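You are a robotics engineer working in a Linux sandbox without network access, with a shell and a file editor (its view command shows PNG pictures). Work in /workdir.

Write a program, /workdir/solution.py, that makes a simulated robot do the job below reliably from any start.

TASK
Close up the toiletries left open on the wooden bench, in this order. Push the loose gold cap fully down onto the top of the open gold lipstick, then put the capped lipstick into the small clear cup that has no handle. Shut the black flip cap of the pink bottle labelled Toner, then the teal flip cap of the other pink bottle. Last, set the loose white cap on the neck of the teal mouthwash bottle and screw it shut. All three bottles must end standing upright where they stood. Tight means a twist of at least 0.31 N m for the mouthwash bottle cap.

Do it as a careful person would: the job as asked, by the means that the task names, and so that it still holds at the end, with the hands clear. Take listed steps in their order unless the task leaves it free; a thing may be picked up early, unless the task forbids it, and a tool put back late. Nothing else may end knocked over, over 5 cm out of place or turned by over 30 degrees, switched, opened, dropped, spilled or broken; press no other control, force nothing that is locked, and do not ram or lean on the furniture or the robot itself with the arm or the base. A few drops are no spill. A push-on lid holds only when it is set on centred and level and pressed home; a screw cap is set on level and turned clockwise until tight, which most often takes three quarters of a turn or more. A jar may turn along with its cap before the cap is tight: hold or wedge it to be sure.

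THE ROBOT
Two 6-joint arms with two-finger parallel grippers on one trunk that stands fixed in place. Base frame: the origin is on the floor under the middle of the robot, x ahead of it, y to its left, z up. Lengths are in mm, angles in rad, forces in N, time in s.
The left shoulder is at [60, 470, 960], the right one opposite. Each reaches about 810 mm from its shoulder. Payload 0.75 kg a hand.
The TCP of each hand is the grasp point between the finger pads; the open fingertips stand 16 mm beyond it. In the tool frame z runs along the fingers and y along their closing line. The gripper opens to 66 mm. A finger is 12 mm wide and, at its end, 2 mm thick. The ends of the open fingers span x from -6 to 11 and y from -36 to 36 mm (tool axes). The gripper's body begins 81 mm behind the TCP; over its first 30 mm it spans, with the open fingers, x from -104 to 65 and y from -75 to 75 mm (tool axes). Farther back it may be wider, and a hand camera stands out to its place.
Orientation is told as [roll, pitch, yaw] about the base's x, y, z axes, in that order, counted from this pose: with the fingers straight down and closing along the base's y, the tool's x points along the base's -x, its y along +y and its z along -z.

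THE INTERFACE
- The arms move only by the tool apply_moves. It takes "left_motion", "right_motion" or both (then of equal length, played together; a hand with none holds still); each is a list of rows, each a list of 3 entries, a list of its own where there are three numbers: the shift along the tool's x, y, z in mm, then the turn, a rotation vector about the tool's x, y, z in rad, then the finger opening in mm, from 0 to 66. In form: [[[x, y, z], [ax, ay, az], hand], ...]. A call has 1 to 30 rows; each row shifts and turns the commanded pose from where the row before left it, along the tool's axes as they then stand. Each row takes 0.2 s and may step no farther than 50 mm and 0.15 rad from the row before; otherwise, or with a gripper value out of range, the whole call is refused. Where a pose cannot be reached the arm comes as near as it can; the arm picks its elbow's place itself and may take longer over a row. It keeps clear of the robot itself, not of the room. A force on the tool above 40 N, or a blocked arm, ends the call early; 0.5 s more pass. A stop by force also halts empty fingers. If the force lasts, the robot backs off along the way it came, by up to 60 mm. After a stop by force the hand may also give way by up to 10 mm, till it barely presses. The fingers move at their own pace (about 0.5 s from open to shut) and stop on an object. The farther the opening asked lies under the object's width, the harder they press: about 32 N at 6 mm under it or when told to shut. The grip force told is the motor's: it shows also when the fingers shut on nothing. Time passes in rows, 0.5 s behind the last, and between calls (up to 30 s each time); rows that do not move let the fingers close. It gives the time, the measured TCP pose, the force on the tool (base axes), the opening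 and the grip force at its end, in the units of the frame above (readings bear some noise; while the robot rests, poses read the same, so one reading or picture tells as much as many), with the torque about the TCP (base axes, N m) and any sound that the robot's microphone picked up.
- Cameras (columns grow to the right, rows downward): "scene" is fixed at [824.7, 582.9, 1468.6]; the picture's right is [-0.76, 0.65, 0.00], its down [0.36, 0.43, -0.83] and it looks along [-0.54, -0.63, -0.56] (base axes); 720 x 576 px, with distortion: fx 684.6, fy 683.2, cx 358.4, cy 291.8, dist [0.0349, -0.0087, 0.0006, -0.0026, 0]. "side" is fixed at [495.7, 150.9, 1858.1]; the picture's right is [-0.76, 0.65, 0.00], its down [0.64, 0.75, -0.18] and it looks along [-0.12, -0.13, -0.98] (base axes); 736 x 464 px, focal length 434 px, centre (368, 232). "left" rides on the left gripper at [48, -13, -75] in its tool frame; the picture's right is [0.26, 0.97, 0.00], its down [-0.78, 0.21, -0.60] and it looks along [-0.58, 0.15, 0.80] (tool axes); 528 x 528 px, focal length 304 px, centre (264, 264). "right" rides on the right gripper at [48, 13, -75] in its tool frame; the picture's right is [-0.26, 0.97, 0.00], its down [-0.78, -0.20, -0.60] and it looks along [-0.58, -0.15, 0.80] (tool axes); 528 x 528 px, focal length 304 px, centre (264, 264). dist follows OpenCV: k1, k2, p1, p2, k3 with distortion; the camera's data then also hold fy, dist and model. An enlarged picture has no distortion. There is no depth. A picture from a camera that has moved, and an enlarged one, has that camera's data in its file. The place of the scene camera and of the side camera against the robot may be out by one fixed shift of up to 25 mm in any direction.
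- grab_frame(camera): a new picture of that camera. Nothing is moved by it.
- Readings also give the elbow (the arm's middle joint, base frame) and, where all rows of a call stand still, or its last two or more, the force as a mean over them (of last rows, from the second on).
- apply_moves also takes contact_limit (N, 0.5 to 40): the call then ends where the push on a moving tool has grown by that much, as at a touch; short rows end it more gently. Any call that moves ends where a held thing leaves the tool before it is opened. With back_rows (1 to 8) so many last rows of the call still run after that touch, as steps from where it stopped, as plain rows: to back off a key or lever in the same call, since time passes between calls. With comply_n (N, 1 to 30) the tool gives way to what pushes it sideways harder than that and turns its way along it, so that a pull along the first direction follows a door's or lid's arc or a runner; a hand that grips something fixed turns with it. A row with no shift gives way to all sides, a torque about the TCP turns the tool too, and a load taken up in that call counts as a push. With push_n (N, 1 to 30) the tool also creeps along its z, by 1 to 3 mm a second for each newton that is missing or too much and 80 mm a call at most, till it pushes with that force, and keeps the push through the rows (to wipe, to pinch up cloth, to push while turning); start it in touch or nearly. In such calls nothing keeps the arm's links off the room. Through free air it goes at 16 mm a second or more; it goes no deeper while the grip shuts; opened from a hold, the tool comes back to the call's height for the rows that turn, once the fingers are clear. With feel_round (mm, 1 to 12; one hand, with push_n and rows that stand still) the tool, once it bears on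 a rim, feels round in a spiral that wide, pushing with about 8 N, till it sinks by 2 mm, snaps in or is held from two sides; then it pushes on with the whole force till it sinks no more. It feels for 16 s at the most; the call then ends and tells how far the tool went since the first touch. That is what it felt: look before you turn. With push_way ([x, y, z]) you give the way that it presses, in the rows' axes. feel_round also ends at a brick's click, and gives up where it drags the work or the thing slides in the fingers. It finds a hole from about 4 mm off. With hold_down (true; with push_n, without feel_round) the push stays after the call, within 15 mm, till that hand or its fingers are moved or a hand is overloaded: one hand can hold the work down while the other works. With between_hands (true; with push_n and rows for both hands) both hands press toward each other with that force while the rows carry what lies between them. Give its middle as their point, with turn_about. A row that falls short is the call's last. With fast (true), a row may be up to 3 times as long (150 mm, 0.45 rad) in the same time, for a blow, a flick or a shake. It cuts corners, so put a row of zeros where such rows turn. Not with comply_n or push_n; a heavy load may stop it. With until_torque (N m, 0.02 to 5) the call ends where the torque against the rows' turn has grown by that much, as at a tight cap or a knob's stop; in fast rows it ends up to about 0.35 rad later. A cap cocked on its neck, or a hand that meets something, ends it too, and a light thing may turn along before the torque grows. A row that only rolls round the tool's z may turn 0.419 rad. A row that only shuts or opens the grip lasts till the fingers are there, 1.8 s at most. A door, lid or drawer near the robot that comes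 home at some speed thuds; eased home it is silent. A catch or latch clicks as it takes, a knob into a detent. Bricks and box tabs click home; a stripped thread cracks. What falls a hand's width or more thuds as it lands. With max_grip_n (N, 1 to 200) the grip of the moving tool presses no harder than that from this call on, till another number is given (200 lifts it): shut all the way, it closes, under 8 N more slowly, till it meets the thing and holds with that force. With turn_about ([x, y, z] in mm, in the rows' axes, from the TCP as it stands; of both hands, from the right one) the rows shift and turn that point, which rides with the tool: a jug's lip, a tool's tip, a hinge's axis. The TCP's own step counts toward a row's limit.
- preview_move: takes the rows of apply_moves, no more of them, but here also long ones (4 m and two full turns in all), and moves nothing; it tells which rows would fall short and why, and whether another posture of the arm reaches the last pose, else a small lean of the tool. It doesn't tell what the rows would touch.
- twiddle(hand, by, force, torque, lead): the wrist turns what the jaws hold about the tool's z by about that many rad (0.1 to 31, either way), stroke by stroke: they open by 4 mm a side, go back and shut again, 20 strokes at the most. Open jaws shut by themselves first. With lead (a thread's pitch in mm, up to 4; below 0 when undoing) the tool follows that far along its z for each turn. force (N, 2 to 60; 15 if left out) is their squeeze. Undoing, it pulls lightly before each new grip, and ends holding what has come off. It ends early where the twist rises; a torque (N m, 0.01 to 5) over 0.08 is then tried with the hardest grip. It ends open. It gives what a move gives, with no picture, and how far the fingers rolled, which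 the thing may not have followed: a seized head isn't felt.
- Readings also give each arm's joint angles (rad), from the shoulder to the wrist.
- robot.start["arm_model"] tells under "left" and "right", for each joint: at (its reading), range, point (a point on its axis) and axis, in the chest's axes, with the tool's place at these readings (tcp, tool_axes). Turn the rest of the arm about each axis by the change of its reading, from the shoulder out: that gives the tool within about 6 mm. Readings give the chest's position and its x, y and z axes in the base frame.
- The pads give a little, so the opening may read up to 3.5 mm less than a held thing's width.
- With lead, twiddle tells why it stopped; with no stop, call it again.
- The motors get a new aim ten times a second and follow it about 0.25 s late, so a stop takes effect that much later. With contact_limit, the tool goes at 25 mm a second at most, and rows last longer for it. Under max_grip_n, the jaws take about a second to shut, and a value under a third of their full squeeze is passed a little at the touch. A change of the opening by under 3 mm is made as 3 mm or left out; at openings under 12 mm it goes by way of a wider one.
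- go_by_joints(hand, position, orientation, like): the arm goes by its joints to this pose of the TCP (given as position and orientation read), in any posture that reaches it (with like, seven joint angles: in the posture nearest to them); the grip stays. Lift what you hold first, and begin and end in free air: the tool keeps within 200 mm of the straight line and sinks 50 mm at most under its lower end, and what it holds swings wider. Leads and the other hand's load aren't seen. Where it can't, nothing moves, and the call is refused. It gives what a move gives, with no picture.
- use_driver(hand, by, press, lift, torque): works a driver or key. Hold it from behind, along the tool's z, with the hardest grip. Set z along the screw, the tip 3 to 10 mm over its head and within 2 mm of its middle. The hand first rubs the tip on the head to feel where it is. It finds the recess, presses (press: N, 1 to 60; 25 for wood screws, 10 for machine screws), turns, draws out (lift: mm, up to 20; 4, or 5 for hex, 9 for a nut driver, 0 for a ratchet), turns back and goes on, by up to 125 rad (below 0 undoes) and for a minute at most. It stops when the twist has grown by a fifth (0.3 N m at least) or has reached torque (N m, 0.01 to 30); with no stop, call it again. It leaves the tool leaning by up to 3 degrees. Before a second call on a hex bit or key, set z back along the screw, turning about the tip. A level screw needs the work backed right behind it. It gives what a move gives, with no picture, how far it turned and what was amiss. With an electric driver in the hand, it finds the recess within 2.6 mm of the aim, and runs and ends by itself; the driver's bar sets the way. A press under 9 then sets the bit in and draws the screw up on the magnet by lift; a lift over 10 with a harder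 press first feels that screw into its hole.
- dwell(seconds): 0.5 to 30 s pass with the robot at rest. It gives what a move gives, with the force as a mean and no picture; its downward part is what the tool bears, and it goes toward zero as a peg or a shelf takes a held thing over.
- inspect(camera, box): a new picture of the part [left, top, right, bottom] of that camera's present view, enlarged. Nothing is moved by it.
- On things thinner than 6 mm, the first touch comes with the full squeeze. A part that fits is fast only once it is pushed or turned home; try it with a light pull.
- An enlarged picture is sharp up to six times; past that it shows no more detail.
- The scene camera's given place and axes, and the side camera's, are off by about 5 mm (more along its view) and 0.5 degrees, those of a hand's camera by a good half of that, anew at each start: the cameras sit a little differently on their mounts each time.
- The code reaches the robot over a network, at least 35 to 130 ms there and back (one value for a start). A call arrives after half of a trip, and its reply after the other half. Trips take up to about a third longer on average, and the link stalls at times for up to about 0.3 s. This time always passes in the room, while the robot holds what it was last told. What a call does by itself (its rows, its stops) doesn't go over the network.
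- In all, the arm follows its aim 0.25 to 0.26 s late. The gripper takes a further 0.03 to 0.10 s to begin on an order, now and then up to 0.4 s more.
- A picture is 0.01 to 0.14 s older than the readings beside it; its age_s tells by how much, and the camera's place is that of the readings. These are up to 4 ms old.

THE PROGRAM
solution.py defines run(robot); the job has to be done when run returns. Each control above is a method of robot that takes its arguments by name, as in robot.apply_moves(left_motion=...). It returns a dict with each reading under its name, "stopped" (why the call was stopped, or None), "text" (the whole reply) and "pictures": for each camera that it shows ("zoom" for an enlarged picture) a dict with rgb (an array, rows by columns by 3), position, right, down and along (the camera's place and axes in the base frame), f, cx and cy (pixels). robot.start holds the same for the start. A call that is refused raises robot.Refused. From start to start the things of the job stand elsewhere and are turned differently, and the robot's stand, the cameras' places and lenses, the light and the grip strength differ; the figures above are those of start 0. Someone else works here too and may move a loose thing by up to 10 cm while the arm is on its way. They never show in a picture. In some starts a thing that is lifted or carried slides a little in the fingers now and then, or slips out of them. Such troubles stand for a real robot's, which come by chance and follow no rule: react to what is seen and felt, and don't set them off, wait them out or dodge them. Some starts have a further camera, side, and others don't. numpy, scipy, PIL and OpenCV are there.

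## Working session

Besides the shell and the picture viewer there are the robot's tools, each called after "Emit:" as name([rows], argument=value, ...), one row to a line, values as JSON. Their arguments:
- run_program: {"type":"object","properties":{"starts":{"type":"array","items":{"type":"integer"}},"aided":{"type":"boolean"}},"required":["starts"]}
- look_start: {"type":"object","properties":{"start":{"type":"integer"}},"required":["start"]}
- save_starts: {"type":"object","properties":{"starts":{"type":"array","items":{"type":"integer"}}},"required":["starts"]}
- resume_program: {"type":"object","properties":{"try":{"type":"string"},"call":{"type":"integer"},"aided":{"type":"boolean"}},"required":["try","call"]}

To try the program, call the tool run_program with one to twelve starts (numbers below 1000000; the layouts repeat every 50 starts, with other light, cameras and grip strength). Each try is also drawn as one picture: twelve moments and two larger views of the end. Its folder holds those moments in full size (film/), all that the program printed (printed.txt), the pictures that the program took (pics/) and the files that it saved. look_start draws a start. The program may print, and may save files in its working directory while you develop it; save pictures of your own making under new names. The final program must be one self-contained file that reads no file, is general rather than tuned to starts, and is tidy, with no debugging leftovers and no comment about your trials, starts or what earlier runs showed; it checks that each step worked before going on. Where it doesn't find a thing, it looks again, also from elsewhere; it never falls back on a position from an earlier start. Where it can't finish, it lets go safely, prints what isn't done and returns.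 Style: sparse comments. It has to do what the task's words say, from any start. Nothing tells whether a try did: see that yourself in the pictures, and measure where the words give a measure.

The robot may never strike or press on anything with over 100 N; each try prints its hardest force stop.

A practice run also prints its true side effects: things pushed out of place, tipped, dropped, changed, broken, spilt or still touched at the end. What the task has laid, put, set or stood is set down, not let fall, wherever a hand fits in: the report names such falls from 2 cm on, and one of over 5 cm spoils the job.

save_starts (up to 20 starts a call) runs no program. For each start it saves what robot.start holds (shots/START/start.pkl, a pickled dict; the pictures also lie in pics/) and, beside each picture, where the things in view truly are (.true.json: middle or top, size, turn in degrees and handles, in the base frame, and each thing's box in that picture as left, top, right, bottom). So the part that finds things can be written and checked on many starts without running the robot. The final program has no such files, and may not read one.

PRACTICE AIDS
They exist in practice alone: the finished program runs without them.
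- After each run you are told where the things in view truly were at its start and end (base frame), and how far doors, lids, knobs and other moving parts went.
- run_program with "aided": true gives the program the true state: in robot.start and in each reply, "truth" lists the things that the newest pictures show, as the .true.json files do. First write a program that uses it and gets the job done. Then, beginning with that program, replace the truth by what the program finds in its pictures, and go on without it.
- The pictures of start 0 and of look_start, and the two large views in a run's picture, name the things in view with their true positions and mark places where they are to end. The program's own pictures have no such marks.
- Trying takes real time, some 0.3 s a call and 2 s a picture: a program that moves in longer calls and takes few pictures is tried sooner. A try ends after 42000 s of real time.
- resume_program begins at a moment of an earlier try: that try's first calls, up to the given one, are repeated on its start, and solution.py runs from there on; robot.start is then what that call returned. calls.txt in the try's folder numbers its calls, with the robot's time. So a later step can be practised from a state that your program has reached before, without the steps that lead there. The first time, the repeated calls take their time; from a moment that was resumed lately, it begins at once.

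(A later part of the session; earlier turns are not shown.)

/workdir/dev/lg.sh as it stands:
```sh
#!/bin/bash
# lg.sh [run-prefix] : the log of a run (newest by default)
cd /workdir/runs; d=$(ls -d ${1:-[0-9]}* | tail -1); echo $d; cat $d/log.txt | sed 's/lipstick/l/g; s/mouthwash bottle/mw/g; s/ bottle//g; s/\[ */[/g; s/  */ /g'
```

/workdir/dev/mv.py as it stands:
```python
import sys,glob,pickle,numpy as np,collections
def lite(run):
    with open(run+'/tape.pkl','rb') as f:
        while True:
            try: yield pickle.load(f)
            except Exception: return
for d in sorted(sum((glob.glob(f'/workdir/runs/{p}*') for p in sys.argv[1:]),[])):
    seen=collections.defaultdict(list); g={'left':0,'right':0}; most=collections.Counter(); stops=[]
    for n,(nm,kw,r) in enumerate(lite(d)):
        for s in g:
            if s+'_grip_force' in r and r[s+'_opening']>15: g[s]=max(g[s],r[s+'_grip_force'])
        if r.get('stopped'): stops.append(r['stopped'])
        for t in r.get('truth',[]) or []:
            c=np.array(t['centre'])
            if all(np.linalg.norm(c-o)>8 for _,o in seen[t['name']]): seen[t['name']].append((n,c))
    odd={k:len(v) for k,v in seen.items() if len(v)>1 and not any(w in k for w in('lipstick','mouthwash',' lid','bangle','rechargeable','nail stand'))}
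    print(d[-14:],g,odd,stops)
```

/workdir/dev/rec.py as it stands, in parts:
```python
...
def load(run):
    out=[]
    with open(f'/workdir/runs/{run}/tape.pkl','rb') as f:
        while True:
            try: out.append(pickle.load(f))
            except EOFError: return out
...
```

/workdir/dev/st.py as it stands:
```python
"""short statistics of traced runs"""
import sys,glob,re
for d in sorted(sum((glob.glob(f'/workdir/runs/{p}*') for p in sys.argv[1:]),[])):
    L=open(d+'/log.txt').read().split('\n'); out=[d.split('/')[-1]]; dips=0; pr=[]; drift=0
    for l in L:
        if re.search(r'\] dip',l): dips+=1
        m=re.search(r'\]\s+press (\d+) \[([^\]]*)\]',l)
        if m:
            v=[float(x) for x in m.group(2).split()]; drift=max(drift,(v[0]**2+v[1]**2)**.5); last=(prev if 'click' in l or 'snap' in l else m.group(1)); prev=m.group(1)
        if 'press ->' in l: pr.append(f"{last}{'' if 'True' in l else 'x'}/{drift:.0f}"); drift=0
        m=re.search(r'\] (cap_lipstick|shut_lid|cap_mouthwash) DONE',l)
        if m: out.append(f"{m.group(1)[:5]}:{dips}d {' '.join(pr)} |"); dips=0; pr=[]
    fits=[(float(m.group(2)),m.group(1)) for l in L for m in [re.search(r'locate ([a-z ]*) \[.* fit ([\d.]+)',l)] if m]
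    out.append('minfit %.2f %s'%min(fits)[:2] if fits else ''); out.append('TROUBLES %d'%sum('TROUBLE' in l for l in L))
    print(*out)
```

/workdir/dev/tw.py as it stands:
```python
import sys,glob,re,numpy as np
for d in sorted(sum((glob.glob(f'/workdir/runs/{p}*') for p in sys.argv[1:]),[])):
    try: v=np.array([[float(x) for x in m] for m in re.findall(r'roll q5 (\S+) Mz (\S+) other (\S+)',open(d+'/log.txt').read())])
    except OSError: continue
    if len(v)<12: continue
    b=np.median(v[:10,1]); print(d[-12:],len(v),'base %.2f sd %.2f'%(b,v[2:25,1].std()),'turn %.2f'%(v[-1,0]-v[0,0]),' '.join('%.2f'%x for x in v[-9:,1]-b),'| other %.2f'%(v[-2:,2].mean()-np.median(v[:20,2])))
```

Emit:
run_program(starts=[37,305523,771024,48125,990027,163328,582229,26830])

```text
start 37: the program ran to its end; ended at 567 s after 334 calls; force stops 0; side effects: none; picture: runs/040_start37/film.png
truly, at the start (base frame, mm): lipstick middle [424.0, 114.0, 884.0], turned 176.0 degrees; rinsing cup middle [487.0, 307.0, 898.0], turned 40.0 degrees; toner bottle lid middle [613.0, 30.0, 1009.0], turned to 100.0 degrees (shut 0.0, open 150.0); cleanser bottle lid middle [546.0, -200.0, 1016.0], turned to 100.0 degrees (shut 0.0, open 150.0); mouthwash bottle middle [558.0, -108.0, 934.0], turned -142.0 degrees; mouthwash bottle cap middle [430.0, -190.0, 858.0], turned 90.0 degrees; lipstick cap middle [470.0, 220.0, 873.0], turned 90.0 degrees; cleanser bottle middle [570.0, -200.0, 924.0], turned 90.0 degrees; toner bottle middle [590.0, 30.0, 921.0], turned -90.0 degrees
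truly, at the end (base frame, mm): lipstick middle [487.0, 308.0, 889.0], turned -161.0 degrees; rinsing cup middle [487.0, 307.0, 898.0], turned 40.0 degrees; toner bottle lid middle [589.0, 30.0, 995.0], turned to -0.0 degrees (shut 0.0, open 150.0); cleanser bottle lid middle [571.0, -200.0, 1002.0], turned to 0.0 degrees (shut 0.0, open 150.0); mouthwash bottle middle [552.0, -113.0, 934.0], turned -142.0 degrees; lipstick cap middle [487.0, 308.0, 906.0], turned 146.0 degrees; cleanser bottle middle [570.0, -200.0, 925.0], turned 90.0 degrees
truly, parts that move: toner bottle lid turns from 0 (shut) to 150 (open) degrees: 100 at the start, -0 to 100 on the way, -0 at the end; cleanser bottle lid turns from 0 (shut) to 150 (open) degrees: 100 at the start, 0 to 100 on the way, 0 at the end; bath thermometer power button slides from 0 (shut) to 2 (open) mm: -0 at the start, -0 to -0 on the way, -0 at the end; wax heater dial turns from 0 (shut) to 140 (open) degrees: 0 at the start, 0 to 0 on the way, 0 at the end; label printer print button slides from 0 (shut) to 2 (open) mm: -0 at the start, -0 to -0 on the way, -0 at the end; steriliser box start button slides from 0 (shut) to 2 (open) mm: -0 at the start, -0 to -0 on the way, -0 at the end; brush washer power button slides from 0 (shut) to 2 (open) mm: -0 at the start, -0 to -0 on the way, -0 at the end; ultrasonic cleaner start button slides from 0 (shut) to 2 (open) mm: -0 at the start, -0 to -0 on the way, -0 at the end
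All done.

start 305523: the program ran to its end; ended at 580 s after 331 calls; force stops 0; side effects: none; picture: runs/040_start305523/film.png
truly, at the start (base frame, mm): lipstick middle [437.0, 100.0, 884.0], turned -114.0 degrees; rinsing cup middle [443.0, 250.0, 898.0], turned 57.0 degrees; toner bottle lid middle [613.0, -20.0, 1009.0], turned to 100.0 degrees (shut 0.0, open 150.0); cleanser bottle lid middle [546.0, -250.0, 1016.0], turned to 100.0 degrees (shut 0.0, open 150.0); mouthwash bottle middle [483.0, -135.0, 934.0], turned 99.0 degrees; lipstick cap middle [470.0, 170.0, 873.0], turned 90.0 degrees; mouthwash bottle cap middle [430.0, -240.0, 858.0], turned 90.0 degrees; cleanser bottle middle [570.0, -250.0, 924.0], turned 90.0 degrees; toner bottle middle [590.0, -20.0, 921.0], turned -90.0 degrees
truly, at the end (base frame, mm): lipstick middle [444.0, 249.0, 889.0], turned -99.0 degrees; rinsing cup middle [443.0, 250.0, 898.0], turned 57.0 degrees; toner bottle lid middle [589.0, -20.0, 995.0], turned to -0.0 degrees (shut 0.0, open 150.0); cleanser bottle lid middle [571.0, -250.0, 1002.0], turned to 0.0 degrees (shut 0.0, open 150.0); mouthwash bottle middle [481.0, -135.0, 934.0], turned 100.0 degrees; lipstick cap middle [444.0, 249.0, 906.0], turned 120.0 degrees; mouthwash bottle cap middle [481.0, -135.0, 1014.0], turned -163.0 degrees; cleanser bottle middle [570.0, -250.0, 925.0], turned 90.0 degrees
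truly, parts that move: toner bottle lid turns from 0 (shut) to 150 (open) degrees: 100 at the start, -0 to 100 on the way, -0 at the end; cleanser bottle lid turns from 0 (shut) to 150 (open) degrees: 100 at the start, 0 to 100 on the way, 0 at the end; bath thermometer power button slides from 0 (shut) to 2 (open) mm: -0 at the start, -0 to -0 on the way, -0 at the end; wax heater dial turns from 0 (shut) to 140 (open) degrees: 0 at the start, 0 to 0 on the way, 0 at the end; label printer print button slides from 0 (shut) to 2 (open) mm: -0 at the start, -0 to -0 on the way, -0 at the end; steriliser box start button slides from 0 (shut) to 2 (open) mm: -0 at the start, -0 to -0 on the way, -0 at the end; brush washer power button slides from 0 (shut) to 2 (open) mm: -0 at the start, -0 to -0 on the way, -0 at the end; steriliser box lid turns from 0 (shut) to 105 (open) degrees: -0 at the start, -0 to -0 on the way, -0 at the end
All done.

start 771024: the program ran to its end; ended at 1013 s after 512 calls; force stops 0; side effects: none; picture: runs/040_start771024/film.png
truly, at the start (base frame, mm): lipstick middle [467.0, 84.0, 884.0], turned 40.0 degrees; rinsing cup middle [468.0, 282.0, 898.0], turned -116.0 degrees; toner bottle lid middle [563.0, -20.0, 1009.0], turned to 100.0 degrees (shut 0.0, open 150.0); cleanser bottle lid middle [496.0, -250.0, 1016.0], turned to 100.0 degrees (shut 0.0, open 150.0); mouthwash bottle middle [423.0, -13.0, 934.0], turned 19.0 degrees; lipstick cap middle [420.0, 170.0, 873.0], turned 90.0 degrees; mouthwash bottle cap middle [380.0, -240.0, 858.0], turned 90.0 degrees; cleanser bottle middle [520.0, -250.0, 924.0], turned 90.0 degrees; toner bottle middle [540.0, -20.0, 921.0], turned -90.0 degrees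; bath thermometer power button middle [585.0, 122.0, 865.0], slid to -0.0 (shut 0.0, open 2.0); bath thermometer middle [585.0, 40.0, 857.0], turned -90.0 degrees; nail buffer middle [610.0, -160.0, 861.0], turned 82.0 degrees
truly, at the end (base frame, mm): lipstick middle [476.0, 277.0, 889.0], turned 70.0 degrees; rinsing cup middle [468.0, 282.0, 898.0], turned -116.0 degrees; toner bottle lid middle [539.0, -20.0, 995.0], turned to -0.0 degrees (shut 0.0, open 150.0); cleanser bottle lid middle [521.0, -250.0, 1002.0], turned to -0.0 degrees (shut 0.0, open 150.0); mouthwash bottle middle [427.0, -10.0, 934.0], turned 21.0 degrees; lipstick cap middle [476.0, 277.0, 906.0], turned 105.0 degrees; cleanser bottle middle [520.0, -250.0, 925.0], turned 90.0 degrees; blusher brush middle [600.0, -390.0, 863.0], turned 95.0 degrees; bangle middle [620.0, 460.0, 853.0], turned 90.0 degrees; bangle middle [620.0, 385.0, 853.0], turned 90.0 degrees; rechargeable battery middle [600.0, -627.0, 857.0], turned 90.0 degrees
truly, parts that move: toner bottle lid turns from 0 (shut) to 150 (open) degrees: 100 at the start, -0 to 100 on the way, -0 at the end; cleanser bottle lid turns from 0 (shut) to 150 (open) degrees: 100 at the start, -0 to 100 on the way, -0 at the end; bath thermometer power button slides from 0 (shut) to 2 (open) mm: -0 at the start, -0 to -0 on the way, -0 at the end; wax heater dial turns from 0 (shut) to 140 (open) degrees: 0 at the start, 0 to 0 on the way, 0 at the end; label printer print button slides from 0 (shut) to 2 (open) mm: -0 at the start, -0 to -0 on the way, -0 at the end; steriliser box start button slides from 0 (shut) to 2 (open) mm: -0 at the start, -0 to -0 on the way, -0 at the end; brush washer power button slides from 0 (shut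) to 2 (open) mm: -0 at the start, -0 to -0 on the way, -0 at the end; steriliser box lid turns from 0 (shut) to 105 (open) degrees: -0 at the start, -0 to -0 on the way, -0 at the end
screw the mouthwash shut: the left hand missed the mouthwash bottle
screw the mouthwash shut: the left hand missed the mouthwash bottle
screw the mouthwash shut: the left hand missed the mouthwash bottle
screw the mouthwash shut: the left hand missed the mouthwash bottle
screw the mouthwash shut: the left hand missed the mouthwash bottle
Not done: screw the mouthwash shut

start 48125: the program ran to its end; ended at 581 s after 345 calls; force stops 0; side effects: none; picture: runs/040_start48125/film.png
truly, at the start (base frame, mm): lipstick middle [366.0, 131.0, 884.0], turned -63.0 degrees; rinsing cup middle [492.0, 222.0, 898.0], turned -101.0 degrees; toner bottle lid middle [563.0, -20.0, 1009.0], turned to 100.0 degrees (shut 0.0, open 150.0); cleanser bottle lid middle [496.0, -250.0, 1016.0], turned to 100.0 degrees (shut 0.0, open 150.0); mouthwash bottle middle [436.0, -166.0, 934.0], turned -88.0 degrees; mouthwash bottle cap middle [380.0, -240.0, 858.0], turned 90.0 degrees; cleanser bottle middle [520.0, -250.0, 924.0], turned 90.0 degrees; lipstick cap middle [420.0, 170.0, 873.0], turned 90.0 degrees; toner bottle middle [540.0, -20.0, 921.0], turned -90.0 degrees; nail buffer middle [610.0, -160.0, 861.0], turned 82.0 degrees; bath thermometer power button middle [585.0, 122.0, 865.0], slid to -0.0 (shut 0.0, open 2.0); bath thermometer middle [585.0, 40.0, 857.0], turned -90.0 degrees; blusher brush middle [600.0, -390.0, 863.0], turned 95.0 degrees
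truly, at the end (base frame, mm): lipstick middle [493.0, 222.0, 889.0], turned -45.0 degrees; rinsing cup middle [492.0, 222.0, 898.0], turned -101.0 degrees; toner bottle lid middle [539.0, -20.0, 995.0], turned to -0.0 degrees (shut 0.0, open 150.0); cleanser bottle lid middle [521.0, -250.0, 1002.0], turned to -0.0 degrees (shut 0.0, open 150.0); mouthwash bottle middle [433.0, -168.0, 934.0], turned -89.0 degrees; mouthwash bottle cap middle [433.0, -168.0, 1014.0], turned -144.0 degrees; cleanser bottle middle [520.0, -250.0, 925.0], turned 90.0 degrees; lipstick cap middle [493.0, 222.0, 906.0], turned 43.0 degrees; blusher brush middle [600.0, -390.0, 863.0], turned 95.0 degrees; bangle middle [620.0, 460.0, 853.0], turned 90.0 degrees; rechargeable battery middle [600.0, -627.0, 857.0], turned 90.0 degrees; bangle middle [620.0, 385.0, 853.0], turned 90.0 degrees
truly, parts that move: toner bottle lid turns from 0 (shut) to 150 (open) degrees: 100 at the start, -0 to 100 on the way, -0 at the end; cleanser bottle lid turns from 0 (shut) to 150 (open) degrees: 100 at the start, -0 to 100 on the way, -0 at the end; bath thermometer power button slides from 0 (shut) to 2 (open) mm: -0 at the start, -0 to -0 on the way, -0 at the end; wax heater dial turns from 0 (shut) to 140 (open) degrees: 0 at the start, 0 to 0 on the way, 0 at the end; label printer print button slides from 0 (shut) to 2 (open) mm: -0 at the start, -0 to -0 on the way, -0 at the end; steriliser box start button slides from 0 (shut) to 2 (open) mm: -0 at the start, -0 to -0 on the way, -0 at the end; brush washer power button slides from 0 (shut) to 2 (open) mm: -0 at the start, -0 to -0 on the way, -0 at the end; steriliser box lid turns from 0 (shut) to 105 (open) degrees: -0 at the start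, -0 to -0 on the way, -0 at the end
All done.

start 990027: the program ran to its end; ended at 541 s after 301 calls; force stops 0; side effects: none; picture: runs/040_start990027/film.png
truly, at the start (base frame, mm): lipstick middle [484.0, 101.0, 884.0], turned -35.0 degrees; rinsing cup middle [488.0, 342.0, 898.0], turned 40.0 degrees; toner bottle lid middle [563.0, -20.0, 1009.0], turned to 100.0 degrees (shut 0.0, open 150.0); cleanser bottle lid middle [496.0, -250.0, 1016.0], turned to 100.0 degrees (shut 0.0, open 150.0); mouthwash bottle middle [322.0, -160.0, 934.0], turned -92.0 degrees; mouthwash bottle cap middle [380.0, -240.0, 858.0], turned 90.0 degrees; lipstick cap middle [420.0, 170.0, 873.0], turned 90.0 degrees; cleanser bottle middle [520.0, -250.0, 924.0], turned 90.0 degrees; toner bottle middle [540.0, -20.0, 921.0], turned -90.0 degrees; bath thermometer power button middle [585.0, 122.0, 865.0], slid to -0.0 (shut 0.0, open 2.0); nail buffer middle [610.0, -160.0, 861.0], turned 82.0 degrees; bath thermometer middle [585.0, 40.0, 857.0], turned -90.0 degrees; blusher brush middle [600.0, -390.0, 863.0], turned 95.0 degrees
truly, at the end (base frame, mm): lipstick middle [497.0, 340.0, 889.0], turned -11.0 degrees; rinsing cup middle [488.0, 342.0, 898.0], turned 40.0 degrees; toner bottle lid middle [539.0, -20.0, 995.0], turned to -0.0 degrees (shut 0.0, open 150.0); cleanser bottle lid middle [520.0, -250.0, 1002.0], turned to -0.0 degrees (shut 0.0, open 150.0); mouthwash bottle middle [319.0, -165.0, 934.0], turned -91.0 degrees; mouthwash bottle cap middle [319.0, -165.0, 1014.0], turned 158.0 degrees; lipstick cap middle [497.0, 340.0, 906.0], turned 112.0 degrees; cleanser bottle middle [520.0, -250.0, 925.0], turned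 90.0 degrees; blusher brush middle [600.0, -390.0, 863.0], turned 95.0 degrees; bangle middle [620.0, 460.0, 853.0], turned 90.0 degrees; rechargeable battery middle [600.0, -627.0, 857.0], turned 90.0 degrees; bangle middle [620.0, 385.0, 853.0], turned 90.0 degrees
truly, parts that move: toner bottle lid turns from 0 (shut) to 150 (open) degrees: 100 at the start, -0 to 100 on the way, -0 at the end; cleanser bottle lid turns from 0 (shut) to 150 (open) degrees: 100 at the start, -0 to 100 on the way, -0 at the end; bath thermometer power button slides from 0 (shut) to 2 (open) mm: -0 at the start, -0 to -0 on the way, -0 at the end; wax heater dial turns from 0 (shut) to 140 (open) degrees: 0 at the start, 0 to 0 on the way, 0 at the end; label printer print button slides from 0 (shut) to 2 (open) mm: -0 at the start, -0 to -0 on the way, -0 at the end; steriliser box start button slides from 0 (shut) to 2 (open) mm: -0 at the start, -0 to -0 on the way, -0 at the end; brush washer power button slides from 0 (shut) to 2 (open) mm: -0 at the start, -0 to -0 on the way, -0 at the end; steriliser box lid turns from 0 (shut) to 105 (open) degrees: -0 at the start, -0 to -0 on the way, -0 at the end
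All done.

start 163328: the program ran to its end; ended at 714 s after 425 calls; force stops 0; side effects: none; picture: runs/040_start163328/film.png
truly, at the start (base frame, mm): lipstick middle [519.0, 65.0, 884.0], turned 18.0 degrees; rinsing cup middle [547.0, 321.0, 898.0], turned 135.0 degrees; toner bottle lid middle [613.0, 30.0, 1009.0], turned to 100.0 degrees (shut 0.0, open 150.0); cleanser bottle lid middle [546.0, -200.0, 1016.0], turned to 100.0 degrees (shut 0.0, open 150.0); mouthwash bottle middle [422.0, -70.0, 934.0], turned 15.0 degrees; mouthwash bottle cap middle [430.0, -190.0, 858.0], turned 90.0 degrees; lipstick cap middle [470.0, 220.0, 873.0], turned 90.0 degrees; cleanser bottle middle [570.0, -200.0, 924.0], turned 90.0 degrees; toner bottle middle [590.0, 30.0, 921.0], turned -90.0 degrees
truly, at the end (base frame, mm): lipstick middle [563.0, 319.0, 889.0], turned 47.0 degrees; rinsing cup middle [547.0, 321.0, 898.0], turned 135.0 degrees; toner bottle lid middle [589.0, 30.0, 995.0], turned to 0.0 degrees (shut 0.0, open 150.0); cleanser bottle lid middle [570.0, -200.0, 1002.0], turned to -0.0 degrees (shut 0.0, open 150.0); mouthwash bottle middle [421.0, -72.0, 934.0], turned 15.0 degrees; lipstick cap middle [563.0, 319.0, 906.0], turned 112.0 degrees; mouthwash bottle cap middle [421.0, -72.0, 1014.0], turned -160.0 degrees; cleanser bottle middle [570.0, -200.0, 925.0], turned 90.0 degrees
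truly, parts that move: toner bottle lid turns from 0 (shut) to 150 (open) degrees: 100 at the start, 0 to 100 on the way, 0 at the end; cleanser bottle lid turns from 0 (shut) to 150 (open) degrees: 100 at the start, -0 to 100 on the way, -0 at the end; bath thermometer power button slides from 0 (shut) to 2 (open) mm: -0 at the start, -0 to -0 on the way, -0 at the end; wax heater dial turns from 0 (shut) to 140 (open) degrees: 0 at the start, 0 to 0 on the way, 0 at the end; label printer print button slides from 0 (shut) to 2 (open) mm: -0 at the start, -0 to -0 on the way, -0 at the end; steriliser box start button slides from 0 (shut) to 2 (open) mm: -0 at the start, -0 to -0 on the way, -0 at the end; brush washer power button slides from 0 (shut) to 2 (open) mm: -0 at the start, -0 to -0 on the way, -0 at the end; ultrasonic cleaner start button slides from 0 (shut) to 2 (open) mm: -0 at the start, -0 to -0 on the way, -0 at the end
All done.

start 582229: the program ran to its end; ended at 549 s after 312 calls; force stops 0; side effects: none; picture: runs/040_start582229/film.png
truly, at the start (base frame, mm): lipstick middle [382.0, 56.0, 884.0], turned -62.0 degrees; rinsing cup middle [446.0, 353.0, 898.0], turned 17.0 degrees; toner bottle lid middle [563.0, -20.0, 1009.0], turned to 100.0 degrees (shut 0.0, open 150.0); cleanser bottle lid middle [496.0, -250.0, 1016.0], turned to 100.0 degrees (shut 0.0, open 150.0); mouthwash bottle middle [342.0, -119.0, 934.0], turned 131.0 degrees; mouthwash bottle cap middle [380.0, -240.0, 858.0], turned 90.0 degrees; cleanser bottle middle [520.0, -250.0, 924.0], turned 90.0 degrees; bangle middle [620.0, 460.0, 853.0], turned 90.0 degrees; bangle middle [620.0, 385.0, 853.0], turned 90.0 degrees; toner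 bottle middle [540.0, -20.0, 921.0], turned -90.0 degrees; press-on nail stand middle [630.0, 600.0, 861.0], turned -90.0 degrees; lipstick cap middle [420.0, 170.0, 873.0], turned 90.0 degrees; finger ring middle [695.0, 425.0, 852.0], turned 90.0 degrees; nail buffer middle [610.0, -160.0, 861.0], turned 82.0 degrees; wax pot middle [640.0, 255.0, 890.0], turned -180.0 degrees; press-on nail stand middle [630.0, 730.0, 861.0], turned -90.0 degrees
truly, at the end (base frame, mm): lipstick middle [445.0, 352.0, 889.0], turned -28.0 degrees; rinsing cup middle [446.0, 353.0, 898.0], turned 17.0 degrees; toner bottle lid middle [539.0, -20.0, 995.0], turned to -0.0 degrees (shut 0.0, open 150.0); cleanser bottle lid middle [521.0, -250.0, 1002.0], turned to -0.0 degrees (shut 0.0, open 150.0); mouthwash bottle middle [339.0, -122.0, 934.0], turned 131.0 degrees; lipstick cap middle [445.0, 352.0, 906.0], turned 112.0 degrees; mouthwash bottle cap middle [339.0, -122.0, 1014.0], turned -146.0 degrees; cleanser bottle middle [520.0, -250.0, 925.0], turned 90.0 degrees; blusher brush middle [600.0, -390.0, 863.0], turned 95.0 degrees; bangle middle [620.0, 460.0, 853.0], turned 90.0 degrees; bangle middle [620.0, 385.0, 853.0], turned 90.0 degrees; rechargeable battery middle [600.0, -627.0, 857.0], turned 90.0 degrees
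truly, parts that move: toner bottle lid turns from 0 (shut) to 150 (open) degrees: 100 at the start, -0 to 100 on the way, -0 at the end; cleanser bottle lid turns from 0 (shut) to 150 (open) degrees: 100 at the start, -0 to 100 on the way, -0 at the end; bath thermometer power button slides from 0 (shut) to 2 (open) mm: -0 at the start, -0 to -0 on the way, -0 at the end; wax heater dial turns from 0 (shut) to 140 (open) degrees: 0 at the start, 0 to 0 on the way, 0 at the end; label printer print button slides from 0 (shut) to 2 (open) mm: -0 at the start, -0 to -0 on the way, -0 at the end; steriliser box start button slides from 0 (shut) to 2 (open) mm: -0 at the start, -0 to -0 on the way, -0 at the end; brush washer power button slides from 0 (shut) to 2 (open) mm: -0 at the start, -0 to -0 on the way, -0 at the end; ultrasonic cleaner start button slides from 0 (shut) to 2 (open) mm: -0 at the start, -0 to -0 on the way, -0 at the end
All done.

start 26830: the program ran to its end; ended at 510 s after 307 calls; force stops 0; side effects: none; picture: runs/040_start26830/film.png
truly, at the start (base frame, mm): lipstick middle [442.0, 71.0, 884.0], turned 81.0 degrees; rinsing cup middle [480.0, 191.0, 898.0], turned -82.0 degrees; toner bottle lid middle [563.0, -70.0, 1009.0], turned to 100.0 degrees (shut 0.0, open 150.0); cleanser bottle lid middle [496.0, -300.0, 1016.0], turned to 100.0 degrees (shut 0.0, open 150.0); mouthwash bottle middle [446.0, -163.0, 934.0], turned -95.0 degrees; mouthwash bottle cap middle [380.0, -290.0, 858.0], turned 90.0 degrees; cleanser bottle middle [520.0, -300.0, 924.0], turned 90.0 degrees; toner bottle middle [540.0, -70.0, 921.0], turned -90.0 degrees; nail buffer middle [610.0, -210.0, 861.0], turned 82.0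 degrees; bangle middle [620.0, 410.0, 853.0], turned 90.0 degrees
truly, at the end (base frame, mm): lipstick middle [485.0, 189.0, 889.0], turned 93.0 degrees; rinsing cup middle [480.0, 191.0, 898.0], turned -82.0 degrees; toner bottle lid middle [539.0, -70.0, 995.0], turned to -0.0 degrees (shut 0.0, open 150.0); cleanser bottle lid middle [520.0, -300.0, 1002.0], turned to -0.0 degrees (shut 0.0, open 150.0); mouthwash bottle middle [443.0, -164.0, 934.0], turned -95.0 degrees; cleanser bottle middle [520.0, -300.0, 925.0], turned 90.0 degrees; mouthwash bottle cap middle [443.0, -164.0, 1014.0], turned -164.0 degrees; lipstick cap middle [485.0, 189.0, 906.0], turned -26.0 degrees; blusher brush middle [600.0, -440.0, 863.0], turned 95.0 degrees
truly, parts that move: toner bottle lid turns from 0 (shut) to 150 (open) degrees: 100 at the start, -0 to 100 on the way, -0 at the end; cleanser bottle lid turns from 0 (shut) to 150 (open) degrees: 100 at the start, -0 to 100 on the way, -0 at the end; bath thermometer power button slides from 0 (shut) to 2 (open) mm: -0 at the start, -0 to -0 on the way, -0 at the end; wax heater dial turns from 0 (shut) to 140 (open) degrees: 0 at the start, 0 to 0 on the way, 0 at the end; steriliser box start button slides from 0 (shut) to 2 (open) mm: -0 at the start, -0 to -0 on the way, -0 at the end; label printer print button slides from 0 (shut) to 2 (open) mm: -0 at the start, -0 to -0 on the way, -0 at the end; steriliser box lid turns from 0 (shut) to 105 (open) degrees: -0 at the start, -0 to -0 on the way, -0 at the end; brush washer power button slides from 0 (shut) to 2 (open) mm: -0 at the start, -0 to -0 on the way, -0 at the end
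All done.
```

```bash
cd /workdir/dev; python3 st.py 040 | cut -c1-200; python3 tw.py 040; python3 mv.py 040
```

```text
040_start163328 cap_l:1d 7/2 | shut_:1d 11/4 | shut_:1d 15/2 | cap_m:6d 4x/0 | minfit 0.57 mouthwash bottle TROUBLES 0
040_start26830 cap_l:1d 9/1 | shut_:1d 9/3 | shut_:1d 13/1 | cap_m:1d 4x/0 | minfit 0.52 mouthwash bottle TROUBLES 0
040_start305523 cap_l:1d 9/0 | shut_:1d 13/3 | shut_:1d 3/1 | cap_m:1d 4x/1 | minfit 0.50 mouthwash bottle TROUBLES 0
040_start37 cap_l:1d 9/1 | shut_:1d 11/2 | shut_:1d 3/1 | cap_m:1d 4x/0 | minfit 0.46 mouthwash bottle TROUBLES 0
040_start48125 cap_l:1d 11/1 | shut_:1d 7/3 | shut_:1d 3/1 | cap_m:2d 4x/1 | minfit 0.54 mouthwash bottle TROUBLES 0
040_start582229 cap_l:1d 7/1 | shut_:1d 9/4 | shut_:1d 11/2 | cap_m:1d 4x/1 | minfit 0.52 mouthwash bottle TROUBLES 0
040_start771024 cap_l:1d 7/2 | shut_:1d 7/3 | shut_:1d 7/2 | cap_m:1d 4x/0 | minfit 0.56 mouthwash bottle TROUBLES 10
040_start990027 cap_l:1d 5/1 | shut_:1d 11/4 | shut_:1d 3/1 | cap_m:1d 4x/0 | minfit 0.54 mouthwash bottle TROUBLES 0
_start163328 41 base 0.06 sd 0.02 turn 4.67 0.32 0.41 0.46 0.39 0.35 0.32 0.40 0.46 0.52 | other -0.36
0_start26830 39 base 0.09 sd 0.02 turn 4.56 0.11 0.20 0.24 0.32 0.38 0.36 0.45 0.48 0.56 | other -0.33
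_start305523 36 base 0.08 sd 0.02 turn 4.41 -0.04 -0.02 -0.04 0.16 0.20 0.28 0.38 0.38 0.51 | other -0.34
/040_start37 37 base 0.06 sd 0.02 turn 4.46 0.03 -0.04 0.15 0.21 0.29 0.36 0.43 0.50 0.53 | other -0.30
0_start48125 43 base 0.07 sd 0.02 turn 4.76 0.39 0.38 0.26 0.35 0.42 0.49 0.46 0.48 0.51 | other -0.18
_start582229 37 base 0.08 sd 0.02 turn 4.46 -0.03 -0.01 0.17 0.15 0.27 0.33 0.40 0.46 0.54 | other -0.41
_start990027 38 base 0.07 sd 0.02 turn 4.51 -0.01 0.14 0.24 0.29 0.34 0.39 0.42 0.49 0.50 | other -0.43
40_start163328 {'left': 30.7, 'right': 30.7} {} []
040_start26830 {'left': 32.9, 'right': 32.6} {} []
40_start305523 {'left': 33.8, 'right': 33.7} {} []
ns/040_start37 {'left': 26.8, 'right': 26.6} {} []
040_start48125 {'left': 29.5, 'right': 29.5} {} []
40_start582229 {'left': 33.7, 'right': 33.5} {} []
40_start771024 {'left': 33.5, 'right': 33.3} {} []
40_start990027 {'left': 33.3, 'right': 33.7} {} []
```

```bash
cd /workdir/dev; ./lg.sh 040_start771024 | awk '/cap_mouthwash DONE/{n++} n>=1' | cut -c1-200 | head -24; python3 - <<'E'
import sys; sys.path.insert(0,'/workdir/dev')
from rec import load
T=load('040_start771024')
for n,(nm,kw,r) in enumerate(T):
    if 'left_opening' in r and 40<r['left_opening']<64 and r['left_grip_force']>5: print(n,r['time_s'],r['left_opening'],r['left_grip_force'],r['left_position'],r['left_contact_force'])
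E
grep -h "grasp mouthwash bottle op" ../runs/0[34]*/log.txt | awk '{print $7}' | sort -n | tr '\n' ' '; echo; grep -h "grasp mouthwash bottle cap" ../runs/0[34]*/log.txt | awk '{print $8}' | sort -n | uniq -c | tr '\n' ' '; echo;  grep -h "grasp lipstick cap" ../runs/0[34]*/log.txt | awk '{print $7}' | sort -n | uniq -c| tr '\n' ' '
```

```text
[215 380] cap_mouthwash DONE ========== 
[216 386] travel r to [309.8 -469.9 290. ] miss [1.2 -1.4 2.9] ang 0.9 
[216 386] plan_hold left [array([424.5, -17.9, 850.9]), array([384.5, -77.9, 850.9])] 
[220 395] travel l to [424.5 -17.9 90. ] miss [-1. 0.5 -2.9] ang 0.5 
[223 396] locate mw [426.4 -15.8] moved [1.9 2. ] err [nan nan nan] fit 0.56 seen True 
[227 405] settle l to [426.4 -15.8 90. ] miss [0.5 -0.3 -0.5] ang 0.3 
[228 409] glide l to [426.4 -15.8 90. ] miss [-0.3 -0.3 -1.2] ang 0.1 
[229 410] grasp TROUBLE the left hand missed the mw 
[229 410] screw_mouthwash TROUBLE the left hand missed the mw 
[231 412] release op 65.5 
[233 415] rise 40 op 65.5 
[236 423] travel l to [309.8 470.1 290. ] miss [0.4 1.7 1.3] ang 0.4 
[238 425] release op 56.9 
[238 425] let_go DONE ========== 
[287 507] survey bench 850.8 n 45 capped l [nan nan] ; rinsing cup [nan nan] ; toner [nan nan] ; cleanser [nan nan] ; mw [nan nan] ; mw cap [nan nan] 
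[287 507] plan_hold left [array([426.3, -17. , 850.8]), array([386.3, -77. , 850.8])] 
[291 546] travel l to [426.3 -17. 90. ] miss [0.2 -0.7 -1.2] ang 0.2 
[294 548] locate mw [428.5 -16.3] moved [2.2 0.7] err [nan nan nan] fit 0.58 seen False 
[295 551] settle l to [428.5 -16.3 90. ] miss [-0.7 -0.2 -2.4] ang 0.3 
[296 555] glide l to [428.5 -16.3 90. ] miss [-0.4 -0. -1.2] ang 0.3 
[297 556] grasp TROUBLE the left hand missed the mw 
[297 556] screw_mouthwash TROUBLE the left hand missed the mw 
[299 558] release op 65.5 
[301 562] rise 40 op 65.5 
229 409.9 55.4 32.4 [417.9, -12.9, 937.9] [-2.5, 3.1, -0.4]
230 410.8 55.4 32.9 [418.2, -12.9, 938.2] [-3.0, 4.6, 0.4]
297 556.3 55.4 32.4 [419.6, -12.8, 938.8] [-1.1, -0.1, -0.6]
298 557.3 55.4 31.6 [419.6, -12.8, 938.9] [-1.2, -0.5, 0.2]
366 704.7 55.4 32.2 [420.8, -13.0, 939.5] [-0.1, 0.0, 0.6]
367 705.6 55.4 32.5 [420.8, -13.0, 939.5] [-0.2, -0.7, -0.3]
435 851.2 55.4 32.5 [421.8, -11.8, 939.2] [-2.4, 2.3, -0.3]
436 852.2 55.4 32.5 [421.8, -11.8, 939.1] [-0.5, 0.0, 0.2]
503 997.7 55.4 32.4 [424.2, -11.7, 939.5] [0.7, -1.6, -0.1]
504 998.7 55.4 32.5 [424.0, -11.7, 939.2] [-0.3, -0.5, 0.5]
55.5 55.6 55.6 55.7 55.7 55.8 55.9 55.9 56.0 56.0 56.1 56.1 56.1 56.1 56.2 56.2 56.2 56.3 56.3 56.5 56.5 56.5 56.6 56.7 56.7 56.8 56.8 56.9 57.1 57.2 57.2 57.3 57.4 57.4 57.4 57.5 57.6 57.8 57.8 
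      1 27.9       1 28.0      17 28.1       6 28.2      11 28.3       3 28.4       2 28.5 
      1 19.4       4 19.5       8 19.6      17 19.7       5 19.8       3 19.9       4 20.0 
```

```bash
cd /workdir/dev; ./lg.sh 040_start163328 | awk '/shut_lid DONE/{n++} n>=2' | cut -c1-200 | grep -v "\] rise\|glide" | head -42
```

```text
[191 347] shut_lid DONE ========== 
[192 352] travel r to [310.1 -470. 290. ] miss [-1.7 0.4 0. ] ang 0.1 
[194 358] travel r to [425.3 -192.4 75.4] miss [-0.8 -0.4 -0.6] ang 0.2 
[197 359] locate mw cap [425.1 -193.2] moved [-0.3 -0.8] err [nan nan nan] fit 0.90 seen True 
[201 368] settle r to [425.1 -193.2 29.8] miss [1.3 -0.4 0.7] ang 0.3 
[204 369] locate mw cap [425.4 -193.2] moved [0.3 -0. ] err [nan nan nan] fit 0.90 seen True 
[208 378] settle r to [425.4 -193.2 9.1] miss [0.3 -0.3 0.3] ang 0.2 
[209 380] grasp mw cap op 28.1 at [6. 0. 20.1] lean 0.30 
[211 386] travel r to [418.6 -72.7 208.1] miss [-0.5 1.3 0.7] ang 0.3 
[214 387] locate mw [418.5 -72. ] moved [-0.1 0.7] err [nan nan nan] fit 0.80 seen True | held at [5.4 -0.2 19.2] lean -16.7 side 0.3 err [nan nan nan] 
[219 398] settle r to [418.5 -72. 188. ] miss [0.5 0.4 -0.1] ang 0.3 
[222 399] locate mw [418.9 -71.5] moved [0.4 0.5] err [nan nan nan] fit 0.73 seen True | held at [5.4 -0.1 19.1] lean -16.4 side 0.1 err [nan nan nan] 
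[233 419] settle r to [418.5 -71.9 172. ] miss [0.1 -0.5 1.5] ang 0.2 
[234 422] dip 14.5 at [419.9 -71.2 168.1] 
[236 425] settle r to [418.9 -71.5 188. ] miss [0.2 -0.1 -0.7] ang 0.3 
[239 426] locate mw [418.8 -71.3] moved [-0. 0.2] err [nan nan nan] fit 0.74 seen True | held at [5.5 -0.1 18.9] lean -16.3 side 0.1 err [nan nan nan] 
[250 446] settle r to [418.4 -71.7 172. ] miss [0.8 -0.3 2.3] ang 0.5 
[251 449] dip 15.3 at [420.6 -70.1 168.8] 
[256 457] settle r to [418.8 -71.3 188. ] miss [0.5 -0.2 1.5] ang 0.3 
[259 458] locate mw [419. -71.1] moved [0.2 0.2] err [nan nan nan] fit 0.73 seen True | held at [6.2 -0.1 20.1] lean -15.9 side -0.2 err [nan nan nan] 
[263 467] settle r to [419.1 -71. 172. ] miss [-0.2 0.2 1.3] ang 0.2 
[264 469] dip 14.3 at [419.3 -70. 168.7] 
[268 476] settle r to [419. -71.1 188. ] miss [0.1 0.7 1. ] ang 0.1 
[271 477] locate mw [419. -71.3] moved [-0. -0.2] err [nan nan nan] fit 0.74 seen True | held at [6.3 -0.1 19.9] lean -15.9 side -0.4 err [nan nan nan] 
[282 497] settle r to [418.1 -72.3 172. ] miss [0.2 1.3 0.7] ang 0.2 
[283 500] dip 13.7 at [418.2 -70.2 168.8] 
[285 503] settle r to [419. -71.3 188. ] miss [-0.2 -0.2 0.9] ang 0.1 
[288 504] locate mw [418.9 -71.3] moved [-0.1 0. ] err [nan nan nan] fit 0.76 seen True | held at [6.2 -0.2 20. ] lean -16.0 side -0.2 err [nan nan nan] 
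[295 519] settle r to [418.9 -72.1 172. ] miss [-0.5 -0.1 1.6] ang 0.3 
[296 521] dip 14.6 at [419.1 -72.3 169.1] 
[298 525] settle r to [418.9 -71.3 188. ] miss [0.4 -0. 0.7] ang 0.3 
[301 526] locate mw [419.1 -71.2] moved [0.2 0.1] err [nan nan nan] fit 0.77 seen True | held at [6.4 -0.1 19.8] lean -15.7 side -0.3 err [nan nan nan] 
[311 545] settle r to [418.3 -71.2 172. ] miss [-0.1 0.1 2.1] ang 0.2 
[312 548] dip 15.1 at [418.5 -70.5 159.5] 
[312 548] press 2 [0. 0. 1.] F [1.2 0.2 -0.7] op 28.1 [] 
[313 549] press 4 [-0.1 0.2 0.7] F [-3.8 -4.2 4.8] op 28.1 [] 
[315 551] press -> False [-0.4 -0. 2.2] 
[317 553] release op 45.1 
[321 556] locate mw cap [417.2 -73.2] moved [-1.2 -2.3] err [nan nan nan] fit 0.86 seen True 
[321 556] cap_mouthwash DONE ========== 
[322 563] travel r to [310.1 -470. 290. ] miss [-0.5 0.9 1.1] ang 0.1 
[322 563] plan_hold left [array([417.2, -73.2, 849.5]), array([417.2, -113.2, 849.5])] 
```

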